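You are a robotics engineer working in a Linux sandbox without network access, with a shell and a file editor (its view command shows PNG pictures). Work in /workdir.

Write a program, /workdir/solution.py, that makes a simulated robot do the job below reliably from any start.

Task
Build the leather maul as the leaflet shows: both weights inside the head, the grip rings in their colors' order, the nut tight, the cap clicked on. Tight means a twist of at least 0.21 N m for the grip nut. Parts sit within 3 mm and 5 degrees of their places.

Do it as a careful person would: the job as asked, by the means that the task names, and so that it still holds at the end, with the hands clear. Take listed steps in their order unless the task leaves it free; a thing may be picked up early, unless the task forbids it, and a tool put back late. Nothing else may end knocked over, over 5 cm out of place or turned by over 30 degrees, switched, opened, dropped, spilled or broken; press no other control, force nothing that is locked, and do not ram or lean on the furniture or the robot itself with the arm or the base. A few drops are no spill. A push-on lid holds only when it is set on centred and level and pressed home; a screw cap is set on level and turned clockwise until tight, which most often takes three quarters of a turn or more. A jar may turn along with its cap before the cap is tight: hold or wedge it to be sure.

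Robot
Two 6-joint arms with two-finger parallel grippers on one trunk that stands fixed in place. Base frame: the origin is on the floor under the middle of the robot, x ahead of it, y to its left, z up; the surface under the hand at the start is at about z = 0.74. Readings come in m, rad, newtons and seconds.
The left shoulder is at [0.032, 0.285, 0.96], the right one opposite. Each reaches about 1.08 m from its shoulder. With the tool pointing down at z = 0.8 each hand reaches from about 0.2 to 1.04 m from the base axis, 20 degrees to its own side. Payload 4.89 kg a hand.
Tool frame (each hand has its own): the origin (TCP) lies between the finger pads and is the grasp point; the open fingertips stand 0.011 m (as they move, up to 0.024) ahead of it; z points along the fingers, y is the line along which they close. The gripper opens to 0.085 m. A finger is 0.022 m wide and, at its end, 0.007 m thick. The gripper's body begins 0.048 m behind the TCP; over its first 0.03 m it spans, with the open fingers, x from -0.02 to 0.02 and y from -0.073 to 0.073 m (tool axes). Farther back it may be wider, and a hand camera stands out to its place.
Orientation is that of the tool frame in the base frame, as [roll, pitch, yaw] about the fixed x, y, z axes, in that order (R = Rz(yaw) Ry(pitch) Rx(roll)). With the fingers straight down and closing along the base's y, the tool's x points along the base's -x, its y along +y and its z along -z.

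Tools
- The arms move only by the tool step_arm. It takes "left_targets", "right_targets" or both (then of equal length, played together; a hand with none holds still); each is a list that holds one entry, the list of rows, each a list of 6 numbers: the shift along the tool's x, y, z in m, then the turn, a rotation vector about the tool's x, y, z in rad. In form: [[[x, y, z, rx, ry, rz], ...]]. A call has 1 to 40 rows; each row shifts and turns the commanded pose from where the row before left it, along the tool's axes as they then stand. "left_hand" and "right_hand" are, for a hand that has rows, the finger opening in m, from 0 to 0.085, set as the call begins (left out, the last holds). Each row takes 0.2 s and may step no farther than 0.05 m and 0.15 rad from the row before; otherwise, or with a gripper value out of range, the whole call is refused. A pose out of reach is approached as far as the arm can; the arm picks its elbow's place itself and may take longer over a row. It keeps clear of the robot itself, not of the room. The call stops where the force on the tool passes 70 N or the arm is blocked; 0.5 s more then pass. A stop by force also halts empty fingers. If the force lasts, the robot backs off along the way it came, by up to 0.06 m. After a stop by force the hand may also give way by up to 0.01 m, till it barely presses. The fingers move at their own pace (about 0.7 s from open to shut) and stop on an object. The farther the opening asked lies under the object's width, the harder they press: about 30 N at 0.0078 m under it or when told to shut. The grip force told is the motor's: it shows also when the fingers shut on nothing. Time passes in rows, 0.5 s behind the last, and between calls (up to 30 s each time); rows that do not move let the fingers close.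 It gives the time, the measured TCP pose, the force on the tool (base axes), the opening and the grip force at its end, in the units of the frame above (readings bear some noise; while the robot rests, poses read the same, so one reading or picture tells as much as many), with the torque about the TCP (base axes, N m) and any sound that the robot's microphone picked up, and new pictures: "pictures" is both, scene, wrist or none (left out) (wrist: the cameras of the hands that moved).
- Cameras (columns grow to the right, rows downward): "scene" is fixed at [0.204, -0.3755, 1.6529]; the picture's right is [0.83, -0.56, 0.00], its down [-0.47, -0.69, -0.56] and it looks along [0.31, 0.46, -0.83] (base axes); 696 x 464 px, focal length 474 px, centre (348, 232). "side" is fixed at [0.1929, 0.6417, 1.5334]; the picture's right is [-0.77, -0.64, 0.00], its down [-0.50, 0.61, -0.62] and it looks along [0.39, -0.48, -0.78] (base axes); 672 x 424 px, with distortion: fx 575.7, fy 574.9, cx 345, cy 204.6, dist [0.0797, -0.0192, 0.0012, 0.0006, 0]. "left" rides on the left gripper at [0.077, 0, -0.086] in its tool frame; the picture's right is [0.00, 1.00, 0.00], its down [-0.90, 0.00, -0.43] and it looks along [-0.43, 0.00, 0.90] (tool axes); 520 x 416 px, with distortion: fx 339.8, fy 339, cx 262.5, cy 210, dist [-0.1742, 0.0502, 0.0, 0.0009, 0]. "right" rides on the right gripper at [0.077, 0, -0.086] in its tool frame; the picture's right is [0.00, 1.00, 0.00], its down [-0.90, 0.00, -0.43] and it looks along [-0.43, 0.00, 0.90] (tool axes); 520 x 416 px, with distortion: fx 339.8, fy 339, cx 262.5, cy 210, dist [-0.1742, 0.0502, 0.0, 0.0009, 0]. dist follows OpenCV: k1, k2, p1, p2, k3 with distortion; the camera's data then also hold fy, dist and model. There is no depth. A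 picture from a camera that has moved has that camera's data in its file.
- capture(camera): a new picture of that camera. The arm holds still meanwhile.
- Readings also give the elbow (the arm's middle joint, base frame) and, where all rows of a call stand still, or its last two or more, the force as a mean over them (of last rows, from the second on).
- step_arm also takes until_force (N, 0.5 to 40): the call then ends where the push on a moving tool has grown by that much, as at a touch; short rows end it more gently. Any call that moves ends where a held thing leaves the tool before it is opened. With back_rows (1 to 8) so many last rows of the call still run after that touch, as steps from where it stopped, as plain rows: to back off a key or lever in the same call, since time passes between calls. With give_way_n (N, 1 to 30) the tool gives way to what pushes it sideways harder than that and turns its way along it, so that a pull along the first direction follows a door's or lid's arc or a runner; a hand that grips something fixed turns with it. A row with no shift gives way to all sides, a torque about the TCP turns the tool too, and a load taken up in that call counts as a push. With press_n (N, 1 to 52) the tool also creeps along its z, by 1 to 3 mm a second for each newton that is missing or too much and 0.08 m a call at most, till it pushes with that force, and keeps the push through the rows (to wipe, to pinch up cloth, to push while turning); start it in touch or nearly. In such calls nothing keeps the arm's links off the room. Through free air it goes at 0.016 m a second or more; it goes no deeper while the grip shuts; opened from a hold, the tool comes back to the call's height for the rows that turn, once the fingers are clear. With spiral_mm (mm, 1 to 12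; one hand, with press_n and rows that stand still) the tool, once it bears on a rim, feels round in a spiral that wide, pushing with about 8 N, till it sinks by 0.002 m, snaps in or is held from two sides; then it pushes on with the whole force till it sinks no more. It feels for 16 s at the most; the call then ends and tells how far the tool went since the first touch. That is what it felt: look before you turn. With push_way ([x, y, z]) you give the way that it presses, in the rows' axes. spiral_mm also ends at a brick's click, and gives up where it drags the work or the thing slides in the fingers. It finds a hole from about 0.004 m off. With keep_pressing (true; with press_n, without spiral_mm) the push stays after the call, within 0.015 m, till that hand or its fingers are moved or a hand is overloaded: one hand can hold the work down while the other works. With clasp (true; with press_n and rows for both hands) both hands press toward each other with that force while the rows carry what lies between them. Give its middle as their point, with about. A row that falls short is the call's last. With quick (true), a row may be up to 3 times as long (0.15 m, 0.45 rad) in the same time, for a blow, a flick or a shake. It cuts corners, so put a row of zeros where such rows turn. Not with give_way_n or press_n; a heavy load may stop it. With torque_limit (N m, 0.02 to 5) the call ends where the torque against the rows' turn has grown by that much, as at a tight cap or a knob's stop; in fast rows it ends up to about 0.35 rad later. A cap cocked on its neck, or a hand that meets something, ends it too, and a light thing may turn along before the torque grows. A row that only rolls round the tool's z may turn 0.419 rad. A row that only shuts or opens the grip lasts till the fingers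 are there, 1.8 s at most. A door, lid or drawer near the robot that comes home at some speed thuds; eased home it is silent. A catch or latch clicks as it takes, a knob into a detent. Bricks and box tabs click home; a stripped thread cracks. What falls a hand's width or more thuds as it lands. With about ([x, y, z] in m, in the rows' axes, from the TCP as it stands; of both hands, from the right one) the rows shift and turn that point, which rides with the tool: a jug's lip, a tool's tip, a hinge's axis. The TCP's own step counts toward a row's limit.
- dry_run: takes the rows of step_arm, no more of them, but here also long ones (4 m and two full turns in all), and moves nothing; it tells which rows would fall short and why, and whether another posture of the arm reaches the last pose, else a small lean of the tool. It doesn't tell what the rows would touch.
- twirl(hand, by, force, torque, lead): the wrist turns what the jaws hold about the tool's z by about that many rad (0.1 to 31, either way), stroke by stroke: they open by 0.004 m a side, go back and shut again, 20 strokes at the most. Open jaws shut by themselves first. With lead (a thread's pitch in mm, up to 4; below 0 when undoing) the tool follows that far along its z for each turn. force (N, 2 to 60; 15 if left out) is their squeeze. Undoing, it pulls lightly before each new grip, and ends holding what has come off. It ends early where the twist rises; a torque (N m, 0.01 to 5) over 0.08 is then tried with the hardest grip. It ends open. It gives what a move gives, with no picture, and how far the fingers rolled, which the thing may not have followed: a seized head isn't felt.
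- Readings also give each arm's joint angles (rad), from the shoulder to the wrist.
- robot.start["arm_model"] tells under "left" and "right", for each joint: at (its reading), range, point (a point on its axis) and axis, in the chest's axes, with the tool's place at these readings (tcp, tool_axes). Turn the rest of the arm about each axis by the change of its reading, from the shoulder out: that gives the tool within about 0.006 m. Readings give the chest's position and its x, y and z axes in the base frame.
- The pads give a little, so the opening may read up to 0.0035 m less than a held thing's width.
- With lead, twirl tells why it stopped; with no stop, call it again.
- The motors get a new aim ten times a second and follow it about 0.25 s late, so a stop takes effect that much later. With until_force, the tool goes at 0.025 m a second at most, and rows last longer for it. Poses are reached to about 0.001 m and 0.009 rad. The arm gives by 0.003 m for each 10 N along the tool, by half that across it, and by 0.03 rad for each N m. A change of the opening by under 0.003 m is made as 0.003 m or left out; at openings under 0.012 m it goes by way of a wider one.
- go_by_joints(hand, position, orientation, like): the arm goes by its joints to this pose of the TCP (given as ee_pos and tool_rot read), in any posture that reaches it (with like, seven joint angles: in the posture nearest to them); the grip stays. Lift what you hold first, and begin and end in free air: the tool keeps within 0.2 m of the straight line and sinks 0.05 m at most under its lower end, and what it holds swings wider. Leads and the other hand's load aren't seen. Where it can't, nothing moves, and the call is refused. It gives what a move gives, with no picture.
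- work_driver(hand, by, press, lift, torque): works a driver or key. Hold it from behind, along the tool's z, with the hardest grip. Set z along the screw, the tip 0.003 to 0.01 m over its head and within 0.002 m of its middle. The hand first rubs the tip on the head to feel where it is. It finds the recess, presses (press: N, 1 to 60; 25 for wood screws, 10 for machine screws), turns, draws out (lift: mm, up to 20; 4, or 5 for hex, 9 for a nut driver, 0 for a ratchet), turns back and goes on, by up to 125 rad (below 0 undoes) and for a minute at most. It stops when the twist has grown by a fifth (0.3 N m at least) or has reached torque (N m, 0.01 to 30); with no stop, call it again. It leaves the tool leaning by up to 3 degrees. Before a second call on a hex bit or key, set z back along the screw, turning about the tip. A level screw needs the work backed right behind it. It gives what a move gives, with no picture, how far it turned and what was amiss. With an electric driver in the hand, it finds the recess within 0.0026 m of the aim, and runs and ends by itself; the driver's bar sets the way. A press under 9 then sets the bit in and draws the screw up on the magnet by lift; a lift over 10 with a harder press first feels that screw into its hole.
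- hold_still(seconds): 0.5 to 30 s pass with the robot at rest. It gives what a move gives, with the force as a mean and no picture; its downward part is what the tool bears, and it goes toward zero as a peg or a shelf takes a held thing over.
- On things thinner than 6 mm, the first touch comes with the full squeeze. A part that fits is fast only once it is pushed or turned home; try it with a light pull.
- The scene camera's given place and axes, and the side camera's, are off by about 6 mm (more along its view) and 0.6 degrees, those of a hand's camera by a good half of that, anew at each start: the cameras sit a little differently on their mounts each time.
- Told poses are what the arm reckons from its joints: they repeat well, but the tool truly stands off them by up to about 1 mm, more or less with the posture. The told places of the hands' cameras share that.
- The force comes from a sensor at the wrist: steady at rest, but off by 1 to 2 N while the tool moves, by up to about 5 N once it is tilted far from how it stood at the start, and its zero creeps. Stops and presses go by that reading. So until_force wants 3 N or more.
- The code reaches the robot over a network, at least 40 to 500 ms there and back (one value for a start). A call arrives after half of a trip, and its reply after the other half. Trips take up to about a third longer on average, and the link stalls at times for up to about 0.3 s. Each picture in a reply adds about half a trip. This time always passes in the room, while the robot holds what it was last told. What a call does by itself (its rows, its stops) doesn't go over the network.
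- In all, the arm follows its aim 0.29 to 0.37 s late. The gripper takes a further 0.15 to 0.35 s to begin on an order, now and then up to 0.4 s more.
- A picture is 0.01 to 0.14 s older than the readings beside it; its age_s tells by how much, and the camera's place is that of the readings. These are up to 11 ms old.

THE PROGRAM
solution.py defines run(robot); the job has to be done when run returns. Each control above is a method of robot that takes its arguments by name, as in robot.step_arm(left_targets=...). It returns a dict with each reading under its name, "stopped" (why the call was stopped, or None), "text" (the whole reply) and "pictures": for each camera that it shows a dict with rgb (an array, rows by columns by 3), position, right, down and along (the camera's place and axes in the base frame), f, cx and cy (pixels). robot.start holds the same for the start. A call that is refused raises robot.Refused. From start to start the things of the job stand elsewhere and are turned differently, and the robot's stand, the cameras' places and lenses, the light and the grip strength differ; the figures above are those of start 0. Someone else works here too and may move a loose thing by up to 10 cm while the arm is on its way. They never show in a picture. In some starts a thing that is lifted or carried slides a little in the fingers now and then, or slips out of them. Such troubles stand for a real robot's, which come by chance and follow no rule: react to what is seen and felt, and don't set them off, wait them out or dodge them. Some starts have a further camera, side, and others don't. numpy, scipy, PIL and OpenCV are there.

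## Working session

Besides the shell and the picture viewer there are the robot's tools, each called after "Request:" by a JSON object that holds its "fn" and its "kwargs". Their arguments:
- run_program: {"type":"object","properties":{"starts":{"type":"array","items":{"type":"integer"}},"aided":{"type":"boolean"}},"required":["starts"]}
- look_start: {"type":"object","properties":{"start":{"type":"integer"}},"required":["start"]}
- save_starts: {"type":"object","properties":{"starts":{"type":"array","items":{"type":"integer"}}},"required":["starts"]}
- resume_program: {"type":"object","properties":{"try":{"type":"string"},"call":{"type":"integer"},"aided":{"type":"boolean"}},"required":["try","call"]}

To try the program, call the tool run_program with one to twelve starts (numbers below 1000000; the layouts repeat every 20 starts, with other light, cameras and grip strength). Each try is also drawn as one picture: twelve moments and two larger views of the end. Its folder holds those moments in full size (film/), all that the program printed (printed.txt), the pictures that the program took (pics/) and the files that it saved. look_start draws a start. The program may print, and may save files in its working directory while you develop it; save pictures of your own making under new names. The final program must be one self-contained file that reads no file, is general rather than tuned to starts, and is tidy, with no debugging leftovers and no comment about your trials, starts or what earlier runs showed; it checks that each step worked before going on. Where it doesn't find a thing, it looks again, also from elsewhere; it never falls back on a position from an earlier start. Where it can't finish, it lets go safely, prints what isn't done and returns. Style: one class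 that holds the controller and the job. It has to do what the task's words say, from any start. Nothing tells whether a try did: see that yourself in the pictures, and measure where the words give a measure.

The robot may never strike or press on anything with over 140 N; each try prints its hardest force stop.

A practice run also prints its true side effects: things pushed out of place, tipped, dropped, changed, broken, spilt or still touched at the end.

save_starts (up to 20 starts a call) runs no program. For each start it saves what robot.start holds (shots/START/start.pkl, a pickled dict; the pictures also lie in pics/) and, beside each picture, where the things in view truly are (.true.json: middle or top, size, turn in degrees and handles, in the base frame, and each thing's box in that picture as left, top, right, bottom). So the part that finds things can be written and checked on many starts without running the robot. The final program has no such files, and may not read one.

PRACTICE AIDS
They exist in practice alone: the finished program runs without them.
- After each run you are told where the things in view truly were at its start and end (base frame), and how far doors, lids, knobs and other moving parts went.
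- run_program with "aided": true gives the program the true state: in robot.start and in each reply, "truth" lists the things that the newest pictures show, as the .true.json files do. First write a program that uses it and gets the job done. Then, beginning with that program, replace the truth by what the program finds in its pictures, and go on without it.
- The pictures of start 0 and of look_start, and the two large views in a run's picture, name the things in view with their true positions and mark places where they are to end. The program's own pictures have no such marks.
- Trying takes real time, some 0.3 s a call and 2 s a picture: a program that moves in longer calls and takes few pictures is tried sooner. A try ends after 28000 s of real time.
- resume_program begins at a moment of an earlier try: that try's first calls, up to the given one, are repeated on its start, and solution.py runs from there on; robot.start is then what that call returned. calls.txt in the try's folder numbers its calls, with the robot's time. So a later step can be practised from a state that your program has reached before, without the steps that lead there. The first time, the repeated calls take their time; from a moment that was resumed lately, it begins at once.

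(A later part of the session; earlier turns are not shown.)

```bash
cd /workdir; ls; ls dev; wc -l dev/*.py; cat dev/p0_head.py
```

```text
dev
pics
runs
shots
solution.py
start0
tmp
aided1.py
aided2.py
aided_full.py
base.py
cam.py
e1.py
e2.py
e3.py
e4.py
fake.py
mont.py
off.py
p0_head.py
p1_motion.py
p2_vision.py
p3_find.py
  163 dev/aided1.py
   63 dev/aided2.py
  505 dev/aided_full.py
   36 dev/base.py
   18 dev/cam.py
   26 dev/e1.py
   35 dev/e2.py
   21 dev/e3.py
    9 dev/e4.py
   28 dev/fake.py
   18 dev/mont.py
   62 dev/off.py
  102 dev/p0_head.py
  286 dev/p1_motion.py
  265 dev/p2_vision.py
  212 dev/p3_find.py
 1849 total
"""Builds the leather maul: weights, head, collar, grip rings, pommel disc, nut and cap."""

from functools import cache
from types import SimpleNamespace

import cv2
import numpy as np
from numpy.lib.stride_tricks import sliding_window_view
from scipy import ndimage
from scipy.optimize import least_squares
from scipy.spatial.distance import cdist
from scipy.spatial.transform import Rotation

AHEAD, LEFT, UP = np.eye(3)
HANDS = ("left", "right")
SIDE = {"left": 1.0, "right": -1.0}

ORDER = ("weight", "weight", "head", "collar",
         "black ring", "brown ring", "cream ring", "red ring",
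         "red ring", "cream ring", "brown ring", "black ring",
         "pommel", "nut", "cap")

# The section of each kind of part as (radius, height) in mm, from its underside round to its top.
RING = ((5.4, 0), (16.85, 0.1), (16.85, 13.2), (5.4, 13.33))
SECTIONS = {
    "core": ((0, 0), (28, 0), (28, 7.2), (27.2, 8), (5, 8), (5, 190), (4, 192), (4, 201), (3, 202),
             (3, 221), (2.2, 222), (0, 222)),
    "weight": ((6.2, 0), (14, 0), (14.8, 0.8), (14.9, 19.2), (13.8, 20), (6.2, 20)),
    "head": ((16, 0), (26, 0), (27.8, 1.8), (25.5, 58.2), (23.5, 60), (5.3, 60)),
    "collar": ((6.1, 0), (19.1, 0), (19.8, 0.7), (19.8, 9.2), (19.1, 10), (6.1, 10)),
    "black ring": RING,
    "brown ring": RING,
    "cream ring": RING,
    "red ring": RING,
    "pommel": ((6.2, 0), (18.8, 0), (19.3, 0.5), (19.2, 8.8), (18.4, 10), (6.2, 10)),
    "nut": ((4.6, 0), (9, 0), (13.8, 5), (13.9, 13.8), (12.9, 15), (4.6, 15)),
    "cap": ((3, 0), (10.4, 0), (10.9, 0.5), (11, 10.1), (9.4, 12.9), (6, 15.1), (0, 16)),
}
# How plainly a corner of a section shows where both its sides face the camera, by its index.
CREASES = {
    "core": {3: 0.5, 10: 0.5},
    "weight": {0: 1.0, 1: 0.5, 4: 0.5, 5: 1.0},
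    "head": {0: 1.0, 1: 0.3, 4: 0.3, 5: 1.0},
    "collar": {0: 1.0, 1: 0.4, 4: 0.4, 5: 1.0},
    "black ring": {0: 0.4, 1: 0.1, 2: 0.1, 3: 0.4},
    "brown ring": {0: 1.0, 1: 0.4, 2: 0.4, 3: 1.0},
    "cream ring": {0: 1.0, 1: 0.4, 2: 0.4, 3: 1.0},
    "red ring": {0: 1.0, 1: 0.4, 2: 0.4, 3: 1.0},
    "pommel": {0: 1.0, 1: 0.5, 4: 0.5, 5: 1.0},
    "nut": {0: 1.0, 1: 0.5, 4: 0.5, 5: 1.0},
    "cap": {0: 0.4},
}
# The range of each kind's colour against the board's: logs of green, of red over green, of blue over green.
BRASS = ((-1.0, 0.05, -0.9), (0.75, 0.55, -0.35))
BRIGHT_STEEL = ((-0.8, 0.0, -0.15), (0.8, 0.24, -0.03))
COLOURS = {
    "core": BRIGHT_STEEL,
    "weight": ((-0.8, 0.08, -0.04), (0.3, 0.17, 0.04)),
    "head": ((0.1, 0.05, -0.2), (0.85, 0.16, -0.09)),
    "collar": BRASS,
    "black ring": ((-1.8, 0.08, -0.16), (-0.8, 0.2, -0.04)),
    "brown ring": ((-1.3, 0.54, -0.7), (-0.4, 0.68, -0.42)),
    "cream ring": ((-0.2, 0.1, -0.36), (0.55, 0.25, -0.26)),
    "red ring": ((-1.7, 1.0, -0.2), (-0.8, 1.45, -0.08)),
    "pommel": BRIGHT_STEEL,
    "nut": BRASS,
    "cap": ((-1.4, 0.05, -0.1), (-0.25, 0.15, -0.02)),
}
ONE_WAY_UP = ("core", "head", "nut", "cap")
RADIUS = {kind: max(r for r, _ in section) / 1000 for kind, section in SECTIONS.items()}
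HEIGHT = {kind: max(h for _, h in section) / 1000 for kind, section in SECTIONS.items()}
FOOT_HEIGHT = 0.008
ROD_RADIUS = 0.005

TABLE_HEIGHT = 0.74
BOARD_THICKNESS = 0.012
LEAFLET_LEAN = np.radians(25)
WALL_BEHIND = 0.18

TILE = 56
LIKELY = 0.42

MAX_OPENING = 0.085
MIN_GAP = 0.006
CAMERA_IN_TOOL = np.array([0.077, 0.0, -0.086])
BOX_CORNERS = np.array(list(np.ndindex(2, 2, 2)), bool)
HAND_BALLS = np.array([[0, 0, 0, 0.04], [0, 0.035, -0.055, 0.045], [0, -0.035, -0.055, 0.045],
                       [0, 0, -0.1, 0.06], [0.083, 0, -0.098, 0.025]])


class Trouble(Exception):
    """A step did not work; the text says which."""


class MaulBuilder:
    """The controller and the job.

    A hand's pose is (x, y, z, yaw, lean). The fingers always close level; lean is 0 with the
    fingers straight down and grows as the hand tips over with its camera going up.
    A part has a kind, a base (the middle of its underside) and an axis.
    """
```

```bash
cd /workdir; cat dev/p1_motion.py
```

```text
    # ------------------------------------------------------------------ arms

    @staticmethod
    def axes(pose):
        """The tool's axes, as columns, for a pose."""
        turn = Rotation.from_euler("yz", [pose[4], pose[3]]).as_matrix()
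        return turn * [-1.0, 1.0, -1.0]

    @staticmethod
    def shifted(pose, by):
        """The pose moved by a vector."""
        return np.r_[pose[:3] + by, pose[3:]]

    @staticmethod
    def at_height(pose, z):
        return np.r_[pose[:2], z, pose[3:]]

    def tool(self, hand):
        """The measured place and axes of a tool."""
        turn = Rotation.from_euler("xyz", self.state[hand + "_tool_rot"]).as_matrix()
        return np.array(self.state[hand + "_ee_pos"], float), turn

    def pose(self, hand):
        """The measured pose, its yaw counted on from the last one."""
        place, turn = self.tool(hand)
        yaw = np.arctan2(-turn[0, 1], turn[1, 1])
        yaw += 2 * np.pi * np.round((self.yaw[hand] - yaw) / (2 * np.pi))
        return np.r_[place, yaw, np.arctan2(turn[2, 0], -turn[2, 2])]

    def opening(self, hand):
        return self.state[hand + "_opening"]

    @staticmethod
    def between(poses, step, turn):
        """Poses along the legs of a way, no farther apart than step and turn."""
        out = []
        for a, b in zip(poses, poses[1:]):
            need = max(np.linalg.norm(b[:3] - a[:3]) / step, np.linalg.norm(b[3:] - a[3:]) / turn)
            count = int(np.ceil(need - 1e-6))
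            out += [a + (b - a) * (i + 1) / count for i in range(count)]
        return out

    def command(self, hand, rows, opening=None, **options):
        """One call of step_arm; tells why it stopped, or None."""
        options[hand + "_targets"] = [[[float(v) for v in row] for row in rows]]
        if opening is not None:
            options[hand + "_hand"] = float(np.clip(opening, 0.0, MAX_OPENING))
        self.state = self.robot.step_arm(**options)
        return self.state["stopped"]

    def move(self, hand, way, opening=None, step=0.045, turn=0.14, wait=0, rest=0, **options):
        """Moves through the poses of a way; tells why it stopped short, or None."""
        place, axes = self.tool(hand)
        poses = self.between([self.pose(hand), *way], step, turn)
        poses = [None] * wait + poses + [None] * rest
        rows = []
        for pose in poses:
            if pose is None:
                rows.append(np.zeros(6))
                continue
            goal = self.axes(pose)
            rows.append(np.r_[axes.T @ (pose[:3] - place), Rotation.from_matrix(axes.T @ goal).as_rotvec()])
            place, axes = pose[:3], goal
        for first in range(0, len(rows), 40):
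            stopped = self.command(hand, rows[first:first + 40], opening, **options)
            self.follow_yaw(hand, poses[first:first + 40])
            if stopped:
                return stopped
        return None

    def follow_yaw(self, hand, poses):
        """Keeps count of the hand's yaw from the pose of a way that it came nearest to."""
        place, axes = self.tool(hand)
        poses = [pose for pose in poses if pose is not None]
        if poses:
            misses = [np.linalg.norm(pose[:3] - place) + 0.1 * np.linalg.norm(self.axes(pose) - axes)
                      for pose in poses]
            self.yaw[hand] = poses[int(np.argmin(misses))][3]

    def set_opening(self, hand, opening):
        self.command(hand, np.zeros((2, 6)), opening)

    def chain(self, hand, joints):
        """Joint points, joint axes, tool place and tool axes of an arm, in the base frame."""
        model = self.robot.start["arm_model"][hand]
        turn = np.array(self.robot.start["chest axes"]).T
        shift = np.array(self.robot.start["chest position"])
        turns = Rotation.from_rotvec(np.array(model["axis"]) * (joints - model["at"])[:, None]).as_matrix()
        points, directions = [], []
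        for point, axis, own in zip(np.array(model["point"]), np.array(model["axis"]), turns):
            points.append(turn @ point + shift)
            directions.append(turn @ axis)
            turn = turn @ own
            shift = points[-1] - turn @ point
        return (np.array(points), np.array(directions), turn @ model["tcp"] + shift,
                turn @ np.array(model["tool_axes"]).T)

    def joints(self, hand):
        return np.array(self.state[hand + "_joint angles"], float)

    def solve(self, hand, pose, joints):
        """Joint angles for a pose, found from nearby ones; None if it lies near or beyond a limit."""
        goal = self.axes(pose)
        for _ in range(12):
            points, directions, place, axes = self.chain(hand, joints)
            miss = np.r_[pose[:3] - place, Rotation.from_matrix(goal @ axes.T).as_rotvec()]
            if np.abs(miss).max() < 5e-4:
                break
            jacobian = np.vstack([np.cross(directions, place - points).T, directions.T])
            change = jacobian.T @ np.linalg.solve(jacobian @ jacobian.T + 1e-6 * np.eye(6), miss)
            joints = joints + change * min(1.0, 0.4 / np.abs(change).max())
        else:
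            return None
        low, high = np.array(self.robot.start["arm_model"][hand]["range"]).T
        inside = np.all(((joints > low + 0.12) & (joints < high - 0.12)) | (low == high))
        return joints if inside and joints[3] > 0.3 and np.sin(joints[5]) > 0.35 else None

    # ------------------------------------------------------------- clearance

    @staticmethod
    def reach(opening):
        """How far the fingertips stand ahead of the TCP."""
        return np.interp(opening, [0.010, 0.022, 0.035, 0.045, 0.056, 0.071, 0.085],
                         [0.0246, 0.024, 0.023, 0.0217, 0.0196, 0.0162, 0.011])

    def hand_boxes(self, opening):
        """The hand as boxes in the tool frame: low corners, high corners. The two pads come first."""
        half, tip = opening / 2, self.reach(opening)
        fingers = [((-0.011, half, tip - 0.0375), (0.011, half + 0.008, tip)),
                   ((-0.014, half - 0.002, tip - 0.052), (0.014, half + 0.030, tip - 0.031)),
                   ((-0.019, min(half, 0.5 * half + 0.006), -0.085), (0.019, 0.058 + 0.36 * half, tip - 0.05))]
        boxes = []
        for low, high in fingers:
            boxes += [(low, high), ((low[0], -high[1], low[2]), (high[0], -low[1], high[2]))]
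        boxes += [((-0.020, -0.045, -0.100), (0.020, 0.045, -0.048)),
                  ((-0.035, -0.035, -0.140), (0.035, 0.035, -0.098)),
                  ((-0.057, -0.017, -0.118), (-0.030, 0.017, -0.079)),
                  ((0.035, -0.007, -0.125), (0.070, 0.007, -0.098)),
                  ((0.064, -0.014, -0.115), (0.093, 0.014, -0.080)),
                  ((0.090, -0.014, -0.110), (0.102, 0.014, -0.090))]
        boxes = np.array(boxes)
        return boxes[:, 0], boxes[:, 1]

    def arm_balls(self, hand, pose, joints):
        """Balls (x, y, z, radius) that cover the wrist and, given joint angles, the arm."""
        along = self.axes(pose)[:, 2]
        links = [(pose[:3] - 0.135 * along, pose[:3] - 0.275 * along, 0.043)]
        if joints is not None:
            points = self.chain(hand, joints)[0]
            wrist, inward = pose[:3] - 0.242 * along, points[5] - points[4]
            links += [(wrist, points[5] + 0.2 * (points[5] - wrist), 0.045),
                      (points[5], points[4] - 0.2 * inward, 0.047),
                      (points[4], points[3], 0.052)]
        balls = []
        for a, b, radius in links:
            count = int(np.linalg.norm(b - a) / 0.025) + 2
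            balls.append(np.c_[np.linspace(a, b, count), np.full(count, radius)])
        return np.vstack(balls)

    @staticmethod
    def across(axis):
        """Two unit vectors square to an axis (or to each of many) and to each other."""
        first = np.cross(axis, np.where(np.abs(axis[..., :1]) < 0.8, [1.0, 0.0, 0.0], [0.0, 1.0, 0.0]))
        first /= np.linalg.norm(first, axis=-1, keepdims=True)
        return first, np.cross(axis, first)

    def part_points(self, part):
        """Points (x, y, z, 0) over a part's surface."""
        radius, height, _ = SHAPES[part.kind]
        u, v = self.across(part.axis)
        angles = np.linspace(0, 2 * np.pi, int(radius / 0.001), endpoint=False)
        circle = np.outer(np.cos(angles), u) + np.outer(np.sin(angles), v)
        rings = [(radius, h) for h in np.linspace(-height / 2, height / 2, int(height / 0.01) + 2)]
        rings += [(radius / 2, height / 2), (radius / 2, -height / 2)]
        points = np.vstack([part.centre + r * circle + h * part.axis for r, h in rings])
        return np.c_[points, np.zeros(len(points))]

    def maul_points(self):
        """Points and balls over the core and what has been put on it."""
        if self.core is None:
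            return np.zeros((0, 4))
        rod = [np.r_[self.on_rod(h), radius] for radius, low, high in ROD for h in np.arange(low, high, 0.004)]
        return np.vstack([rod, *[self.part_points(part) for part in (self.core, *self.stack_parts())]])

    def obstacles(self, but=None):
        """Points and balls over the maul and all loose parts but one."""
        clouds = [self.part_points(part) for part in self.parts if part is not but]
        if but is not self.core or but is None:
            clouds.append(self.maul_points())
        return np.vstack([np.zeros((0, 4)), *clouds])

    def board_margin(self, points):
        """How far inside the board's outline points lie; below 0 outside."""
        local = (np.asarray(points)[..., :2] - self.board.centre) @ self.board.axes
        return np.min(self.board.half - np.abs(local), axis=-1)

    def ground(self, points, slack=0.0):
        """The height of the board or the table under points."""
        return np.where(self.board_margin(points) > -slack, self.board.top, self.board.top - BOARD_THICKNESS)

    def behind(self, points):
        """How far points lie behind the board's far edge."""
        return (points[..., :2] - self.board.centre) @ self.board.axes[:, 0] - self.board.half[0]

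    def back_margin(self, points):
        """How far points stay in front of the leaflet, which leans back behind the board, and the wall."""
        behind = self.behind(points)
        height = np.maximum(points[..., 2] - self.board.top, 0.0)
        return np.minimum(np.sin(LEAFLET_LEAN) * height - np.cos(LEAFLET_LEAN) * behind, WALL_BEHIND - behind)

    def gap(self, hand, pose, opening, obstacles, joints=None, load=None):
        """The room that the hand, its load and, given joint angles, the arm have to spare."""
        axes = self.axes(pose)
        low, high = self.hand_boxes(opening)
        corners = np.where(BOX_CORNERS, high[:, None], low[:, None]) @ axes.T + pose[:3]
        balls = self.arm_balls(hand, pose, joints)
        rest = corners[2:].reshape(-1, 3)
        gaps = [np.min(rest[:, 2] - self.ground(rest, 0.02)) + 0.004,
                np.min(balls[:, 2] - balls[:, 3]) - self.board.top - 0.005,
                np.min(self.back_margin(corners)),
                np.min(self.back_margin(balls[:, :3]) - balls[:, 3]) - 0.005]
        near = obstacles[np.linalg.norm(obstacles[:, :3] - pose[:3] + 0.05 * axes[:, 2], axis=1) < 0.17]
        if len(near):
            local = ((near[:, :3] - pose[:3]) @ axes)[:, None]
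            outside = np.linalg.norm(np.maximum(np.maximum(low - local, local - high), 0.0), axis=2)
            spare = (outside - near[:, 3:]).min(axis=0)
            gaps += [2 * spare[:2].min(), spare[2:].min()]
        if load is not None:
            balls = np.vstack([balls, np.c_[load[:, :3] @ axes.T + pose[:3], load[:, 3]]])
        others = obstacles[obstacles[:, 2] > np.min(balls[:, 2] - balls[:, 3]) - 0.03]
        if len(others):
            gaps.append(np.min(cdist(balls[:, :3], others[:, :3]) - balls[:, 3:] - others[:, 3]) - 0.004)
        if joints is not None:
            other = self.other(hand)
            there = self.pose(other)
            theirs = np.vstack([self.arm_balls(other, there, self.joints(other)), self.hand_balls(there)])
            ours = np.vstack([balls, self.hand_balls(pose)])
            gaps.append(np.min(cdist(ours[:, :3], theirs[:, :3]) - ours[:, 3:] - theirs[:, 3]) - 0.01)
        return min(gaps)

    def hand_balls(self, pose):
        return np.c_[HAND_BALLS[:, :3] @ self.axes(pose).T + pose[:3], HAND_BALLS[:, 3]]

    @staticmethod
    def other(hand):
        return HANDS[1 - HANDS.index(hand)]

    def way_gap(self, hand, way, opening, obstacles, load=None, start=None):
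        """The least room along a way and the joint angles at its end; (-1, None) if the arm can't follow."""
        first, joints = start or (self.pose(hand), self.joints(hand))
        least = 1.0
        for pose in self.between([first, *way], 0.02, 0.12):
            joints = self.solve(hand, pose, joints)
            if joints is None:
                return -1.0, None
            least = min(least, self.gap(hand, pose, opening, obstacles, joints, load))
            if least < 0:
                return least, None
        return least, joints

    def safe_height(self):
        """A height of the TCP at which a hand and what it holds pass over the rod."""
        return self.board.top + CORE_LENGTH + 0.055

    def route(self, hand, goal, opening, obstacles, load=None, start=None, drop=0.0):
        """A clear way to a pose, over the rod's height: the way and the joint angles at its end, or None."""
        first, joints = start or (self.pose(hand), self.joints(hand))
        height = max(self.safe_height() + drop, goal[2])
        rise, over = self.at_height(first, max(height, first[2])), self.at_height(goal, height)
        middle = np.r_[(rise[:3] + over[:3]) / 2, (rise[3] + over[3]) / 2, 0.0]
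        for way in ([over], [middle, over]):
            if self.way_gap(hand, [rise], opening, np.zeros((0, 4)), start=(first, joints))[1] is None:
                return None
            raised = self.way_gap(hand, [rise], opening, np.zeros((0, 4)), start=(first, joints))[1]
            least, end = self.way_gap(hand, [*way, goal], opening, obstacles, load, (rise, raised))
            if least >= MIN_GAP:
                return [rise, *way, goal], end
        return None

    def park(self, hand):
        """Takes a hand up and out to its own side."""
        goal = np.array([0.50, 0.47 * SIDE[hand], self.safe_height() + 0.04, 0.0, 0.0])
        here = self.pose(hand)
        if np.linalg.norm(here - goal) > 0.02:
            self.move(hand, [self.at_height(here, max(here[2], goal[2])), goal])
```

```bash
cd /workdir; cat dev/p2_vision.py
```

```text
    # -------------------------------------------------------------- pictures

    def view_of(self, picture, hand=None, opening=MAX_OPENING):
        """A picture with its camera's data and the maps that matching needs."""
        image = cv2.GaussianBlur(np.asarray(picture["rgb"], np.float32), (0, 0), 0.7)
        logs = np.log(image + 25.0)
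        du, dv = (cv2.Sobel(logs, cv2.CV_32F, *order, scale=0.125) for order in ((1, 0), (0, 1)))
        uu, vv, uv = (np.sum(a * b, axis=2) for a, b in ((du, du), (dv, dv), (du, dv)))
        around = cv2.GaussianBlur(uu + vv, (0, 0), 2.0)
        floor = 0.3 * around + 4 * np.median(around) + 0.0004
        view = SimpleNamespace(
            hand=hand, image=image, place=np.array(picture["position"], float),
            axes=np.array([picture["right"], picture["down"], picture["along"]], float).T,
            focus=np.array([picture["f"], picture.get("fy", picture["f"])]),
            centre=np.array([picture["cx"], picture["cy"]]), dist=np.array(picture.get("dist", np.zeros(5))),
            edges=np.dstack([uu - vv, 2 * uv]) / (uu + vv + floor)[..., None],
            free=np.ones(image.shape[:2], np.uint8))
        if hand is not None:
            self.mask_fingers(view, opening)
        view.edges *= view.free[..., None]
        tints = self.tints(image)
        view.board = ((np.abs(tints[..., 2] - tints[..., 1] - 0.17) < 0.17) & (tints[..., 1] < 0.03)
                      & (tints[..., 0] > 4.0) & (view.free > 0))
        if view.board.mean() > 0.03:
            self.board_tint[hand] = np.median(tints[view.board], axis=0)
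        view.tint, view.peaks = self.board_tint.get(hand, np.median(tints, axis=(0, 1))), {}
        return view

    @staticmethod
    def tints(colours):
        """Colours as logs of green, of red over green and of blue over green."""
        red, green, blue = np.moveaxis(np.log(colours + 8.0), -1, 0)
        return np.stack([green, red - green, blue - green], axis=-1)

    def mask_fingers(self, view, opening):
        """Marks the pixels that the hand's own fingers hide."""
        place, axes = self.tool(view.hand)
        low, high = (corner[:6] for corner in self.hand_boxes(opening))
        share = np.array(list(np.ndindex(4, 4, 4))) / 3
        for a, b in zip(low, high):
            pixels = self.project(view, (a + share * (b - a)) @ axes.T + place)
            cv2.fillConvexPoly(view.free, cv2.convexHull(np.clip(pixels, -2000, 2000).astype(np.int32)), 0)
        margin = 5 if view.hand in self.mount else 25
        view.free = cv2.erode(view.free, np.ones((margin, margin), np.uint8))

    def camera(self, view):
        """A view's place and axes, set right by what is known of the camera's mount."""
        if view.hand not in self.mount:
            return view.place, view.axes
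        shift, turn = self.mount[view.hand]
        return view.place + view.axes @ shift, view.axes @ turn

    def project(self, view, points):
        """The pixels at which points show."""
        place, axes = self.camera(view)
        local = (points - place) @ axes
        depth = np.maximum(local[..., 2], 0.01)
        x, y = (np.minimum(np.maximum(local[..., i] / depth, -2.0), 2.0) for i in (0, 1))
        k1, k2, p1, p2, k3 = view.dist
        square = x * x + y * y
        scale = 1 + square * (k1 + square * (k2 + square * k3)) + 2 * (p2 * x + p1 * y)
        return np.stack([x * scale + p2 * square, y * scale + p1 * square], axis=-1) * view.focus + view.centre

    def unproject(self, view, pixels, z):
        """The points at a height that show at pixels."""
        lens = np.array([[view.focus[0], 0, view.centre[0]], [0, view.focus[1], view.centre[1]], [0, 0, 1]])
        flat = cv2.undistortPoints(np.array(pixels, float).reshape(-1, 1, 2), lens, view.dist)[:, 0]
        place, axes = self.camera(view)
        rays = np.c_[flat, np.ones(len(flat))] @ axes.T
        return place + rays * ((z - place[2]) / np.minimum(rays[:, 2], -1e-3))[:, None]

    @staticmethod
    def sample(image, pixels):
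        """An image's values at pixels; zero outside it."""
        flat = pixels.reshape(-1, 2)
        maps = np.zeros((len(flat) // 256 + 1, 256, 2), np.float32)
        maps.reshape(-1, 2)[:len(flat)] = flat
        values = cv2.remap(image, maps, None, cv2.INTER_LINEAR, borderMode=cv2.BORDER_CONSTANT)
        return values.reshape(-1, *image.shape[2:])[:len(flat)].reshape(*pixels.shape[:-1], *image.shape[2:])

    # -------------------------------------------------------------- outlines

    @staticmethod
    def part(kind, base, axis=UP):
        return SimpleNamespace(kind=kind, base=np.array(base, float), axis=np.array(axis, float))

    @staticmethod
    def middle(part):
        """The middle of a part; for the core, of its foot."""
        return part.base + part.axis * (FOOT_HEIGHT if part.kind == "core" else HEIGHT[part.kind]) / 2

    @staticmethod
    @cache
    def samples(kind, spacing):
        """Samples along a kind's rims and along its section, some mm apart, each as columns."""
        section = np.array(SECTIONS[kind]) / 1000
        steps = np.diff(section, axis=0)
        lengths = np.linalg.norm(steps, axis=1)
        ways = steps / lengths[:, None]
        rims, flanks = [], []
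        for i, (r, h) in enumerate(section):
            count = int(2000 * np.pi * r / spacing) + 6
            sides = np.r_[ways[max(i - 1, 0)], ways[min(i, len(ways) - 1)]]
            rims += [(r, h, np.cos(angle), np.sin(angle), *sides, CREASES[kind].get(i, 0.0))
                     for angle in (np.arange(count) + 0.5) * 2 * np.pi / count]
        for corner, way, length in zip(section, ways, lengths):
            count = int(1000 * length / spacing) if abs(way[1]) > 0.1 else 0
            flanks += [(*(corner + way * length * (i + 0.5) / count), *way, side)
                       for i in range(count) for side in (-1, 1)]
        return np.array(rims).T, np.array(flanks).T

    def contour(self, eye, part, spacing):
        """Points, tangents and weights along a part's rims and flanks as seen from a place."""
        height = (eye - part.base) @ part.axis
        toward = eye - part.base - height * part.axis
        distance = np.linalg.norm(toward) + 1e-12
        u = toward / distance if distance > 1e-6 else self.across(part.axis)[0]
        frame = np.array([u, np.cross(part.axis, u), part.axis])
        rims, flanks = self.samples(part.kind, spacing)
        r, h, cos, sin, dr, dh, next_dr, next_dh, crease = rims
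        before = (distance * cos - r) * dh > (height - h) * dr
        after = (distance * cos - r) * next_dh > (height - h) * next_dr
        rims = np.array([r * cos, r * sin, h, -sin, cos, 0 * h, np.where(before & after, crease, before | after)])
        r, h, dr, dh, side = flanks
        cos = (r + (height - h) * dr / dh) / distance
        sin = side * np.sqrt(np.maximum(1 - cos ** 2, 0.0))
        flanks = np.array([r * cos, r * sin, h, dr * cos, dr * sin, dh, np.abs(cos) < 0.98])
        rows = np.hstack([rims, flanks]).T
        rows = rows[rows[:, 6] > 0]
        return part.base + rows[:, :3] @ frame, rows[:, 3:6] @ frame, rows[:, 6]

    @staticmethod
    def hidden(eye, points, part, margin):
        """Which points lie behind a part, taken thicker by a margin, as seen from a place."""
        along = (points - part.base) @ part.axis
        rise = (eye - points) @ part.axis + 1e-12
        start = points - part.base - np.outer(along, part.axis)
        run = eye - points - np.outer(rise, part.axis)
        nearest = -np.sum(start * run, axis=1) / (np.sum(run * run, axis=1) + 1e-12)
        solids = [(RADIUS[part.kind], 0.0, HEIGHT[part.kind])]
        if part.kind == "core":
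            solids = [(RADIUS["core"], 0.0, FOOT_HEIGHT), (ROD_RADIUS, FOOT_HEIGHT, 0.19)]
        behind = np.zeros(len(points), bool)
        for radius, low, high in solids:
            ends = (np.array([[low - margin], [high + margin]]) - along) / rise
            first, last = np.maximum(ends.min(axis=0), 0.0), np.minimum(ends.max(axis=0), 1.0)
            closest = start + run * np.clip(nearest, first, last)[:, None]
            behind |= (first < last) & (np.linalg.norm(closest, axis=1) < radius + margin)
        return behind

    def outline(self, view, parts, others=()):
        """The edges of parts that a view can show: points, pixels, normals, weights and the share in sight."""
        eye = self.camera(view)[0]
        pieces, whole = [], 0.0
        for part in parts:
            spacing = np.clip(np.round(4000 * np.linalg.norm(eye - self.middle(part)) / view.focus[0]) / 2, 0.5, 3)
            points, tangents, weights = self.contour(eye, part, spacing)
            keep = np.ones(len(points), bool)
            for body in parts:
                if body is not part or part.kind == "core":
                    keep &= ~self.hidden(eye, points, body, -0.0006)
            whole += weights[keep].sum()
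            for body in others:
                if body.kind == "core" or part.kind == "core" or np.linalg.norm(body.base - part.base) < 0.25:
                    keep &= ~self.hidden(eye, points, body, 0.001)
            pieces.append(np.c_[points, tangents, weights][keep])
        pieces = np.vstack(pieces)
        pixels = self.project(view, pieces[:, :3])
        keep = self.sample(view.free, pixels + 3) * self.sample(view.free, pixels - 3) > 0
        pieces = pieces[keep]
        outline = self.traced(view, pieces[:, :3], pieces[:, 3:6], pieces[:, 6])
        outline.share = outline.weights.sum() / max(whole, 1e-9)
        return outline

    def traced(self, view, points, tangents, weights):
        """An outline in a view; its pattern is what the view's edges hold along it where it fits."""
        pixels = self.project(view, points)
        du, dv = (self.project(view, points + 1e-4 * tangents) - pixels).T
        nu, nv = np.array([dv, -du]) / (np.hypot(du, dv) + 1e-12)
        pattern = np.c_[nu * nu - nv * nv, 2 * nu * nv] * (weights / (weights.sum() + 1e-9))[:, None]
        return SimpleNamespace(points=points, pixels=pixels, normals=np.c_[nu, nv], weights=weights, pattern=pattern)

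    def agreement(self, view, outline, pixels):
        """How well edges run along an outline laid at pixels (one set or many), from 0 to about 0.8."""
        return np.einsum("...ij,ij->...", self.sample(view.edges, pixels), outline.pattern)

    def edge_offsets(self, view, outline, span):
        """How far along its normal the picture's edge lies from each point of an outline, and how clear it is."""
        offsets = np.arange(-span - 1, span + 1.01, 0.5)
        pixels = outline.pixels[:, None] + offsets[:, None] * outline.normals[:, None]
        colours = self.sample(view.image, pixels)
        slopes = np.linalg.norm(colours[:, 2:] - colours[:, :-2], axis=2)
        left, mid, right = slopes[:, :-2], slopes[:, 1:-1], slopes[:, 2:]
        peaks = (mid >= left) & (mid > right)
        best = np.argmax(peaks * mid * np.exp(-(offsets[2:-2] / span) ** 2), axis=1)
        left, mid, right, found = (np.take_along_axis(a, best[:, None], 1)[:, 0] for a in (left, mid, right, peaks))
        fine = 0.25 * (left - right) / np.minimum(left - 2 * mid + right, -1e-6)
        clear = mid ** 2 / (mid ** 2 + (3.0 + 0.03 * colours.mean(axis=(1, 2))) ** 2)
        return offsets[2:-2][best] + fine * found, found * clear

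    def moved(self, parts, twist, pivot):
        """Parts shifted and turned about a pivot by a twist (shift, rotation vector)."""
        turn = Rotation.from_rotvec(twist[3:]).as_matrix()
        return [self.part(p.kind, pivot + twist[:3] + turn @ (p.base - pivot), turn @ p.axis) for p in parts]

    def refine(self, views, parts, freedoms, others=(), spans=(3, 2, 1.5, 1.5)):
        """Parts moved as one onto the edges in views; freedoms are the twists that they may be off by."""
        pivot, freedoms = self.middle(parts[0]), np.array(freedoms, float)
        amounts, now = np.zeros(len(freedoms)), parts
        for span in spans:
            normal, push = np.eye(len(freedoms)), -amounts
            for view in views:
                outline = self.outline(view, now, others)
                if len(outline.points) < 8:
                    continue
                offsets, clear = self.edge_offsets(view, outline, span)
                motions = freedoms[:, None, :3] + np.cross(freedoms[:, None, 3:], outline.points - pivot)
                slides = (self.project(view, outline.points + 0.01 * motions) - outline.pixels) / 0.01
                rates = np.sum(slides * outline.normals, axis=2)
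                weights = outline.weights * clear / (1 + (2.5 * offsets / span) ** 2)
                normal, push = normal + (rates * weights) @ rates.T, push + rates @ (weights * offsets)
            amounts = amounts + np.linalg.solve(normal, push)
            now = self.moved(parts, amounts @ freedoms, pivot)
        return now

    def slide(self, view, parts, shifts, others=()):
        """Parts shifted by the one of many shifts that lays them best on a view's edges."""
        outline = self.outline(view, parts, others)
        scores = self.agreement(view, outline, self.project(view, outline.points + shifts[:, None]))
        return self.moved(parts, np.r_[shifts[np.argmax(scores)], 0, 0, 0], np.zeros(3))

    @staticmethod
    def grid(first, second, span, step):
        """Shifts within a span in the plane of two directions."""
        steps = np.arange(-span, span + step / 2, step)
        return (steps[:, None, None] * first + steps[:, None] * second).reshape(-1, 3)

    def colour_fit(self, view, part):
        """How well the colour that a view shows where a part lies suits its kind, from 0 to 1."""
        eye, middle = self.camera(view)[0], self.middle(part)
        toward = (eye - middle) / np.linalg.norm(eye - middle)
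        rise = toward @ part.axis
        angles = np.linspace(0, 2 * np.pi, 16, endpoint=False)[:, None]
        if abs(rise) > 0.5:
            u, v = self.across(part.axis)
            points = (middle + np.sign(rise) * (middle - part.base)
                      + 0.7 * RADIUS[part.kind] * (np.cos(angles) * u + np.sin(angles) * v))
        else:
            outward = (toward - rise * part.axis) / np.sqrt(1 - rise ** 2)
            points = middle + RADIUS[part.kind] * outward + 0.6 * np.cos(angles) * (middle - part.base)
        tint = np.median(self.tints(self.sample(view.image, self.project(view, points))), axis=0) - view.tint
        off = (tint - np.clip(tint, *COLOURS[part.kind])) / [0.4, 0.13, 0.13]
        return np.exp(-0.5 * off @ off * (1.0 if part.axis[2] > 0.95 else 0.3))

    def rating(self, views, part, others=()):
        """How well a part's outline and colour fit the views that show it; None if none does."""
        ratings, weights = [], []
        for view in views:
            outline = self.outline(view, [part], others)
            if outline.share > (0.3 if part.kind == "core" else 0.6):
                colour = self.colour_fit(view, part) if outline.share > 0.8 else 0.9
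                ratings.append(self.agreement(view, outline, outline.pixels) * (0.4 + 0.6 * colour))
                weights.append(outline.share ** 4)
        return np.average(ratings, weights=weights) if ratings else None
```

```bash
cd /workdir; cat dev/p3_find.py
```

```text
    # --------------------------------------------------------- finding things

    def find_board(self, views):
        """Lays the board's outline round the largest patch of its colour."""
        step, corner = 0.002, np.array([0.2, -0.8])
        cells = np.moveaxis(np.mgrid[0:500, 0:800], 0, -1) * step + corner
        points = np.dstack([cells, np.full(cells.shape[:2], self.board.top)])
        votes = np.zeros(cells.shape[:2], np.float32)
        for view in views:
            votes += self.sample((2.0 * view.board - view.free).astype(np.float32), self.project(view, points))
        labels, count = ndimage.label(ndimage.binary_opening(votes > 0, iterations=3))
        sizes = np.bincount(labels.ravel(), minlength=2)[1:]
        if sizes.max() * step ** 2 < 0.03:
            raise Trouble("the board is not to be seen")
        patch = cells[labels == np.argmax(sizes) + 1]
        angle = np.radians((cv2.minAreaRect(patch.astype(np.float32))[2] + 45) % 90 - 45)
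        axes = np.array([[np.cos(angle), -np.sin(angle)], [np.sin(angle), np.cos(angle)]])
        low, high = np.percentile(patch @ axes, [0.5, 99.5], axis=0)
        self.board.centre, self.board.axes, self.board.half = axes @ (low + high) / 2, axes, (high - low) / 1.98

    def settled(self, kind, place, axis):
        """A part with its middle over a place, resting on the board or the table."""
        height = self.ground(place)
        if kind == "core" and abs(axis[2]) < 0.5:
            level = np.r_[axis[:2] / np.linalg.norm(axis[:2]), 0.0]
            fall = height + RADIUS[kind] - self.ground(place + HEIGHT[kind] * level) - 0.003
            axis = Rotation.from_rotvec(np.cross(UP, level) * fall / HEIGHT[kind]).apply(level)
        elif 0.3 < axis[2] < 0.99:
            height = self.board.top - BOARD_THICKNESS
        half = self.middle(self.part(kind, np.zeros(3), axis))
        height = height + abs(half[2]) + RADIUS[kind] * np.hypot(*axis[:2])
        return self.part(kind, np.r_[place[:2], height] - half, axis)

    def odd_axes(self, kind, place):
        """The ways that a part may lie at a place other than upright: on its side, or leaning on the board."""
        count = 36 if kind == "core" else 24
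        angles = np.arange(count if kind in ONE_WAY_UP else count // 2) * 2 * np.pi / count
        axes = [np.array([np.cos(angle), np.sin(angle), 0.0]) for angle in angles]
        if kind == "core":
            return axes
        if kind in ONE_WAY_UP:
            axes.append(-UP)
        local = (place[:2] - self.board.centre) @ self.board.axes
        for i in np.flatnonzero(np.abs(np.abs(local) - self.board.half) < 0.07):
            outward = np.r_[self.board.axes[:, i] * np.sign(local[i]), 0.0]
            axes += [np.cos(tilt) * UP + np.sin(tilt) * outward for tilt in np.radians([20, 32, 44, 58])]
        return axes

    def peaks(self, view, kind, odd):
        """Where in a view the outline of a kind fits best, upright or not: (score, pixel, axis) each."""
        key = (SECTIONS[kind], odd)
        if key in view.peaks:
            return view.peaks[key]
        eye, found, rim = self.camera(view)[0], [], 2 * TILE
        edges = np.pad(np.moveaxis(view.edges, 2, 0), ((0, 0), (rim, rim + TILE), (rim, rim + TILE)))
        windows = sliding_window_view(edges, (TILE, TILE), axis=(1, 2))
        corners = np.mgrid[0:view.free.shape[1]:TILE, 0:view.free.shape[0]:TILE].reshape(2, -1).T
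        for corner, place in zip(corners, self.unproject(view, corners + TILE / 2, self.board.top + 0.01)):
            plain = np.hypot(*windows[:, corner[1] + rim, corner[0] + rim]).max() < 0.6
            if plain or self.board_margin(place) < -0.3 or self.behind(place) > 0.06:
                continue
            for axis in self.odd_axes(kind, place) if odd else [UP]:
                part = self.settled(kind, place, axis)
                middle = self.middle(part)
                part.base += (middle[2] - eye[2]) / (place[2] - eye[2]) * (place - eye) + eye - middle
                points, tangents, weights = self.contour(eye, part, 3.0)
                near = (points - part.base) @ part.axis < (0.061 if odd or kind != "core" else 0.02)
                outline = self.traced(view, points[near], tangents[near], weights[near])
                u, v = np.clip(np.round(outline.pixels - TILE / 2 - corner).astype(int), -rim, rim - 1).T
                scores = np.tensordot(outline.pattern.T.astype(np.float32),
                                      windows[:, corner[1] + rim + v, corner[0] + rim + u])
                for _ in range(1 if odd else 2):
                    _, score, _, pixel = cv2.minMaxLoc(scores)
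                    found.append((score, corner + pixel, axis))
                    cv2.circle(scores, pixel, 15, 0.0, -1)
        view.peaks[key] = sorted((peak for peak in found if peak[0] > 0.3), key=lambda peak: -peak[0])[:60]
        return view.peaks[key]

    def guesses(self, view, kind, odd, known=()):
        """The likeliest parts of a kind in one view, away from known ones, as (rating, part)."""
        found = []
        for score, pixel, axis in self.peaks(view, kind, odd):
            part = self.settled(kind, self.unproject(view, pixel, self.board.top + 0.01)[0], axis)
            for _ in range(2):
                part = self.settled(kind, self.unproject(view, pixel, self.middle(part)[2])[0], axis)
            if self.behind(part.base) < 0.03 and not any(self.overlap(part, other) for other in known):
                found.append((score * (0.4 + 0.6 * self.colour_fit(view, part)), part))
        found.sort(key=lambda guess: -guess[0])
        return [guess for guess in found[:6] if guess[0] > 0.28]

    def overlap(self, one, other):
        """Whether two parts would have to be in the same place."""
        apart = np.linalg.norm((self.middle(one) - self.middle(other))[:2])
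        return apart < 0.55 * (RADIUS[one.kind] + RADIUS[other.kind])

    def polish(self, views, part, others=(), span=0.005):
        """A loose part laid onto the edges in views, within what its way of resting allows."""
        shares = [self.outline(view, [part], others).share for view in views]
        if max(shares) < 0.3:
            return part
        best = views[int(np.argmax(np.round(shares, 1) + 1e-3 * np.arange(len(views))))]
        views = [view for view, share in zip(views, shares) if share > 0.3]
        freedoms = [np.r_[0.003 * way, 0, 0, 0] for way in (AHEAD, LEFT)]
        if part.kind == "core" and part.axis[2] < 0.5:
            turned = [self.moved([part], np.r_[0, 0, 0, angle * UP], self.middle(part))[0]
                      for angle in np.radians(np.arange(-8, 8.1, 0.5))]
            part = max(turned, key=lambda core: self.rating(views, core, others) or 0.0)
        if abs(part.axis[2]) < 0.99:
            hinge = np.cross(UP, part.axis) / np.hypot(*part.axis[:2])
            leaning = part.axis[2] > 0.3
            freedoms += [np.r_[0, 0, 0, 0.1 * UP], np.r_[0, 0, 0, (0.1 if leaning else 0.01) * hinge],
                         np.r_[(0.001 if leaning else 0.0003) * UP, 0, 0, 0]]
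        parts = self.slide(best, [part], self.grid(AHEAD, LEFT, span, 0.001), others)
        return self.refine(views, parts, freedoms, others)[0]

    def take_stock(self, views, wanted):
        """Finds wanted kinds in views, upright ones first; gives back the kinds that it did not find."""
        wanted = list(wanted)
        for odd, enough in ((False, 0.58), (True, LIKELY)):
            known, rated = self.bodies(), []
            for kind in sorted(set(wanted)):
                guesses = [guess for view in views for way in {False, odd}
                           for guess in self.guesses(view, kind, way, known)]
                tried = []
                for _, part in sorted(guesses, key=lambda guess: -guess[0]):
                    if len(tried) < 10 and not any(np.linalg.norm(part.base - other.base) < 0.006
                                                   and part.axis @ other.axis > 0.99 for other in tried):
                        tried.append(part)
                        part = self.polish(views, part, known)
                        rated.append((self.rating(views, part, known) or 0.0, part))
            for rating, part in sorted(rated, key=lambda pair: -pair[0]):
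                doubtful = not odd and abs(self.board_margin(part.base)) < 0.008
                if (rating > enough and not doubtful and part.kind in wanted
                        and not any(self.overlap(part, other) for other in self.bodies())):
                    part.rating = rating
                    wanted.remove(part.kind)
                    self.enter(part)
        return wanted

    def enter(self, part):
        if part.kind == "core":
            self.core = part
        else:
            self.parts.append(part)

    def bodies(self, but=None):
        """All parts whose places are known, but one."""
        return [part for part in (*self.parts, *self.maul()) if part is not but]

    def maul(self):
        """The core and the parts on it."""
        if self.core is None:
            return []
        return [self.core, *(self.seated(index) for index in range(self.built))]

    def seat(self, index):
        """How high over the core's underside the part with this index in the order belongs."""
        below = [kind for kind in ORDER[:index] if kind != "weight" or index < 2]
        return FOOT_HEIGHT + sum(HEIGHT[kind] for kind in below)

    def seated(self, index):
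        return self.part(ORDER[index], self.core.base + self.seat(index) * self.core.axis, self.core.axis)

    # ----------------------------------------------------------- calibration

    def note_sighting(self, view, part, seen):
        """Notes where a view shows the top of a part that stands on the board."""
        if seen.axis[2] > 0.999 and seen.kind != "core" and self.board_margin(seen.base) > 0.008:
            pixel = self.project(view, seen.base + HEIGHT[seen.kind] * UP)
            self.sightings.append(SimpleNamespace(view=view, part=part, pixel=pixel))

    def first_sightings(self, views):
        """Notes the plainly upright parts in each view, and which of them are the same."""
        same = []
        for view in views:
            rated = []
            for kind in sorted(set(ORDER)):
                for _, part in self.guesses(view, kind, False)[:3]:
                    part = self.polish([view], part)
                    if self.outline(view, [part]).share > 0.9:
                        rated.append((self.rating([view], part), part))
            taken = []
            for rating, part in sorted(rated, key=lambda pair: -pair[0]):
                if rating > 0.55 and not any(self.overlap(part, other) for other in taken):
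                    taken.append(part)
                    same.append(next((other for other in same if other.kind == part.kind
                                      and self.overlap(part, other)), part))
                    self.note_sighting(view, same[-1], part)

    def calibrate(self, hand):
        """Finds how a hand's camera sits on its mount: all its sightings of a part have to meet."""
        groups = {}
        for sighting in self.sightings:
            if sighting.view.hand == hand:
                groups.setdefault(id(sighting.view), []).append(sighting)
        sightings = [sighting for group in groups.values() for sighting in group]
        same = np.array([[one.part is other.part for other in sightings] for one in sightings], float)
        heights = [np.array([self.board.top + HEIGHT[one.part.kind] for one in group]) for group in groups.values()]
        noise = np.array([0.0001 + 0.0006 * (one.view.place[2] - self.board.top) for one in sightings])

        def misses(values):
            self.mount[hand] = (0.004 * values[:3], Rotation.from_rotvec(0.007 * values[3:]).as_matrix())
            if not sightings:
                return values
            places = np.vstack([self.unproject(group[0].view, [one.pixel for one in group], z)[:, :2]
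                                for group, z in zip(groups.values(), heights)])
            means = (same / noise ** 2) @ places / (same @ noise ** -2)[:, None]
            return np.r_[((places - means) / noise[:, None]).ravel(), values]

        start = least_squares(misses, np.zeros(6), loss="soft_l1", diff_step=None).x
        misses(least_squares(misses, start, loss="cauchy", f_scale=2.0).x)
```

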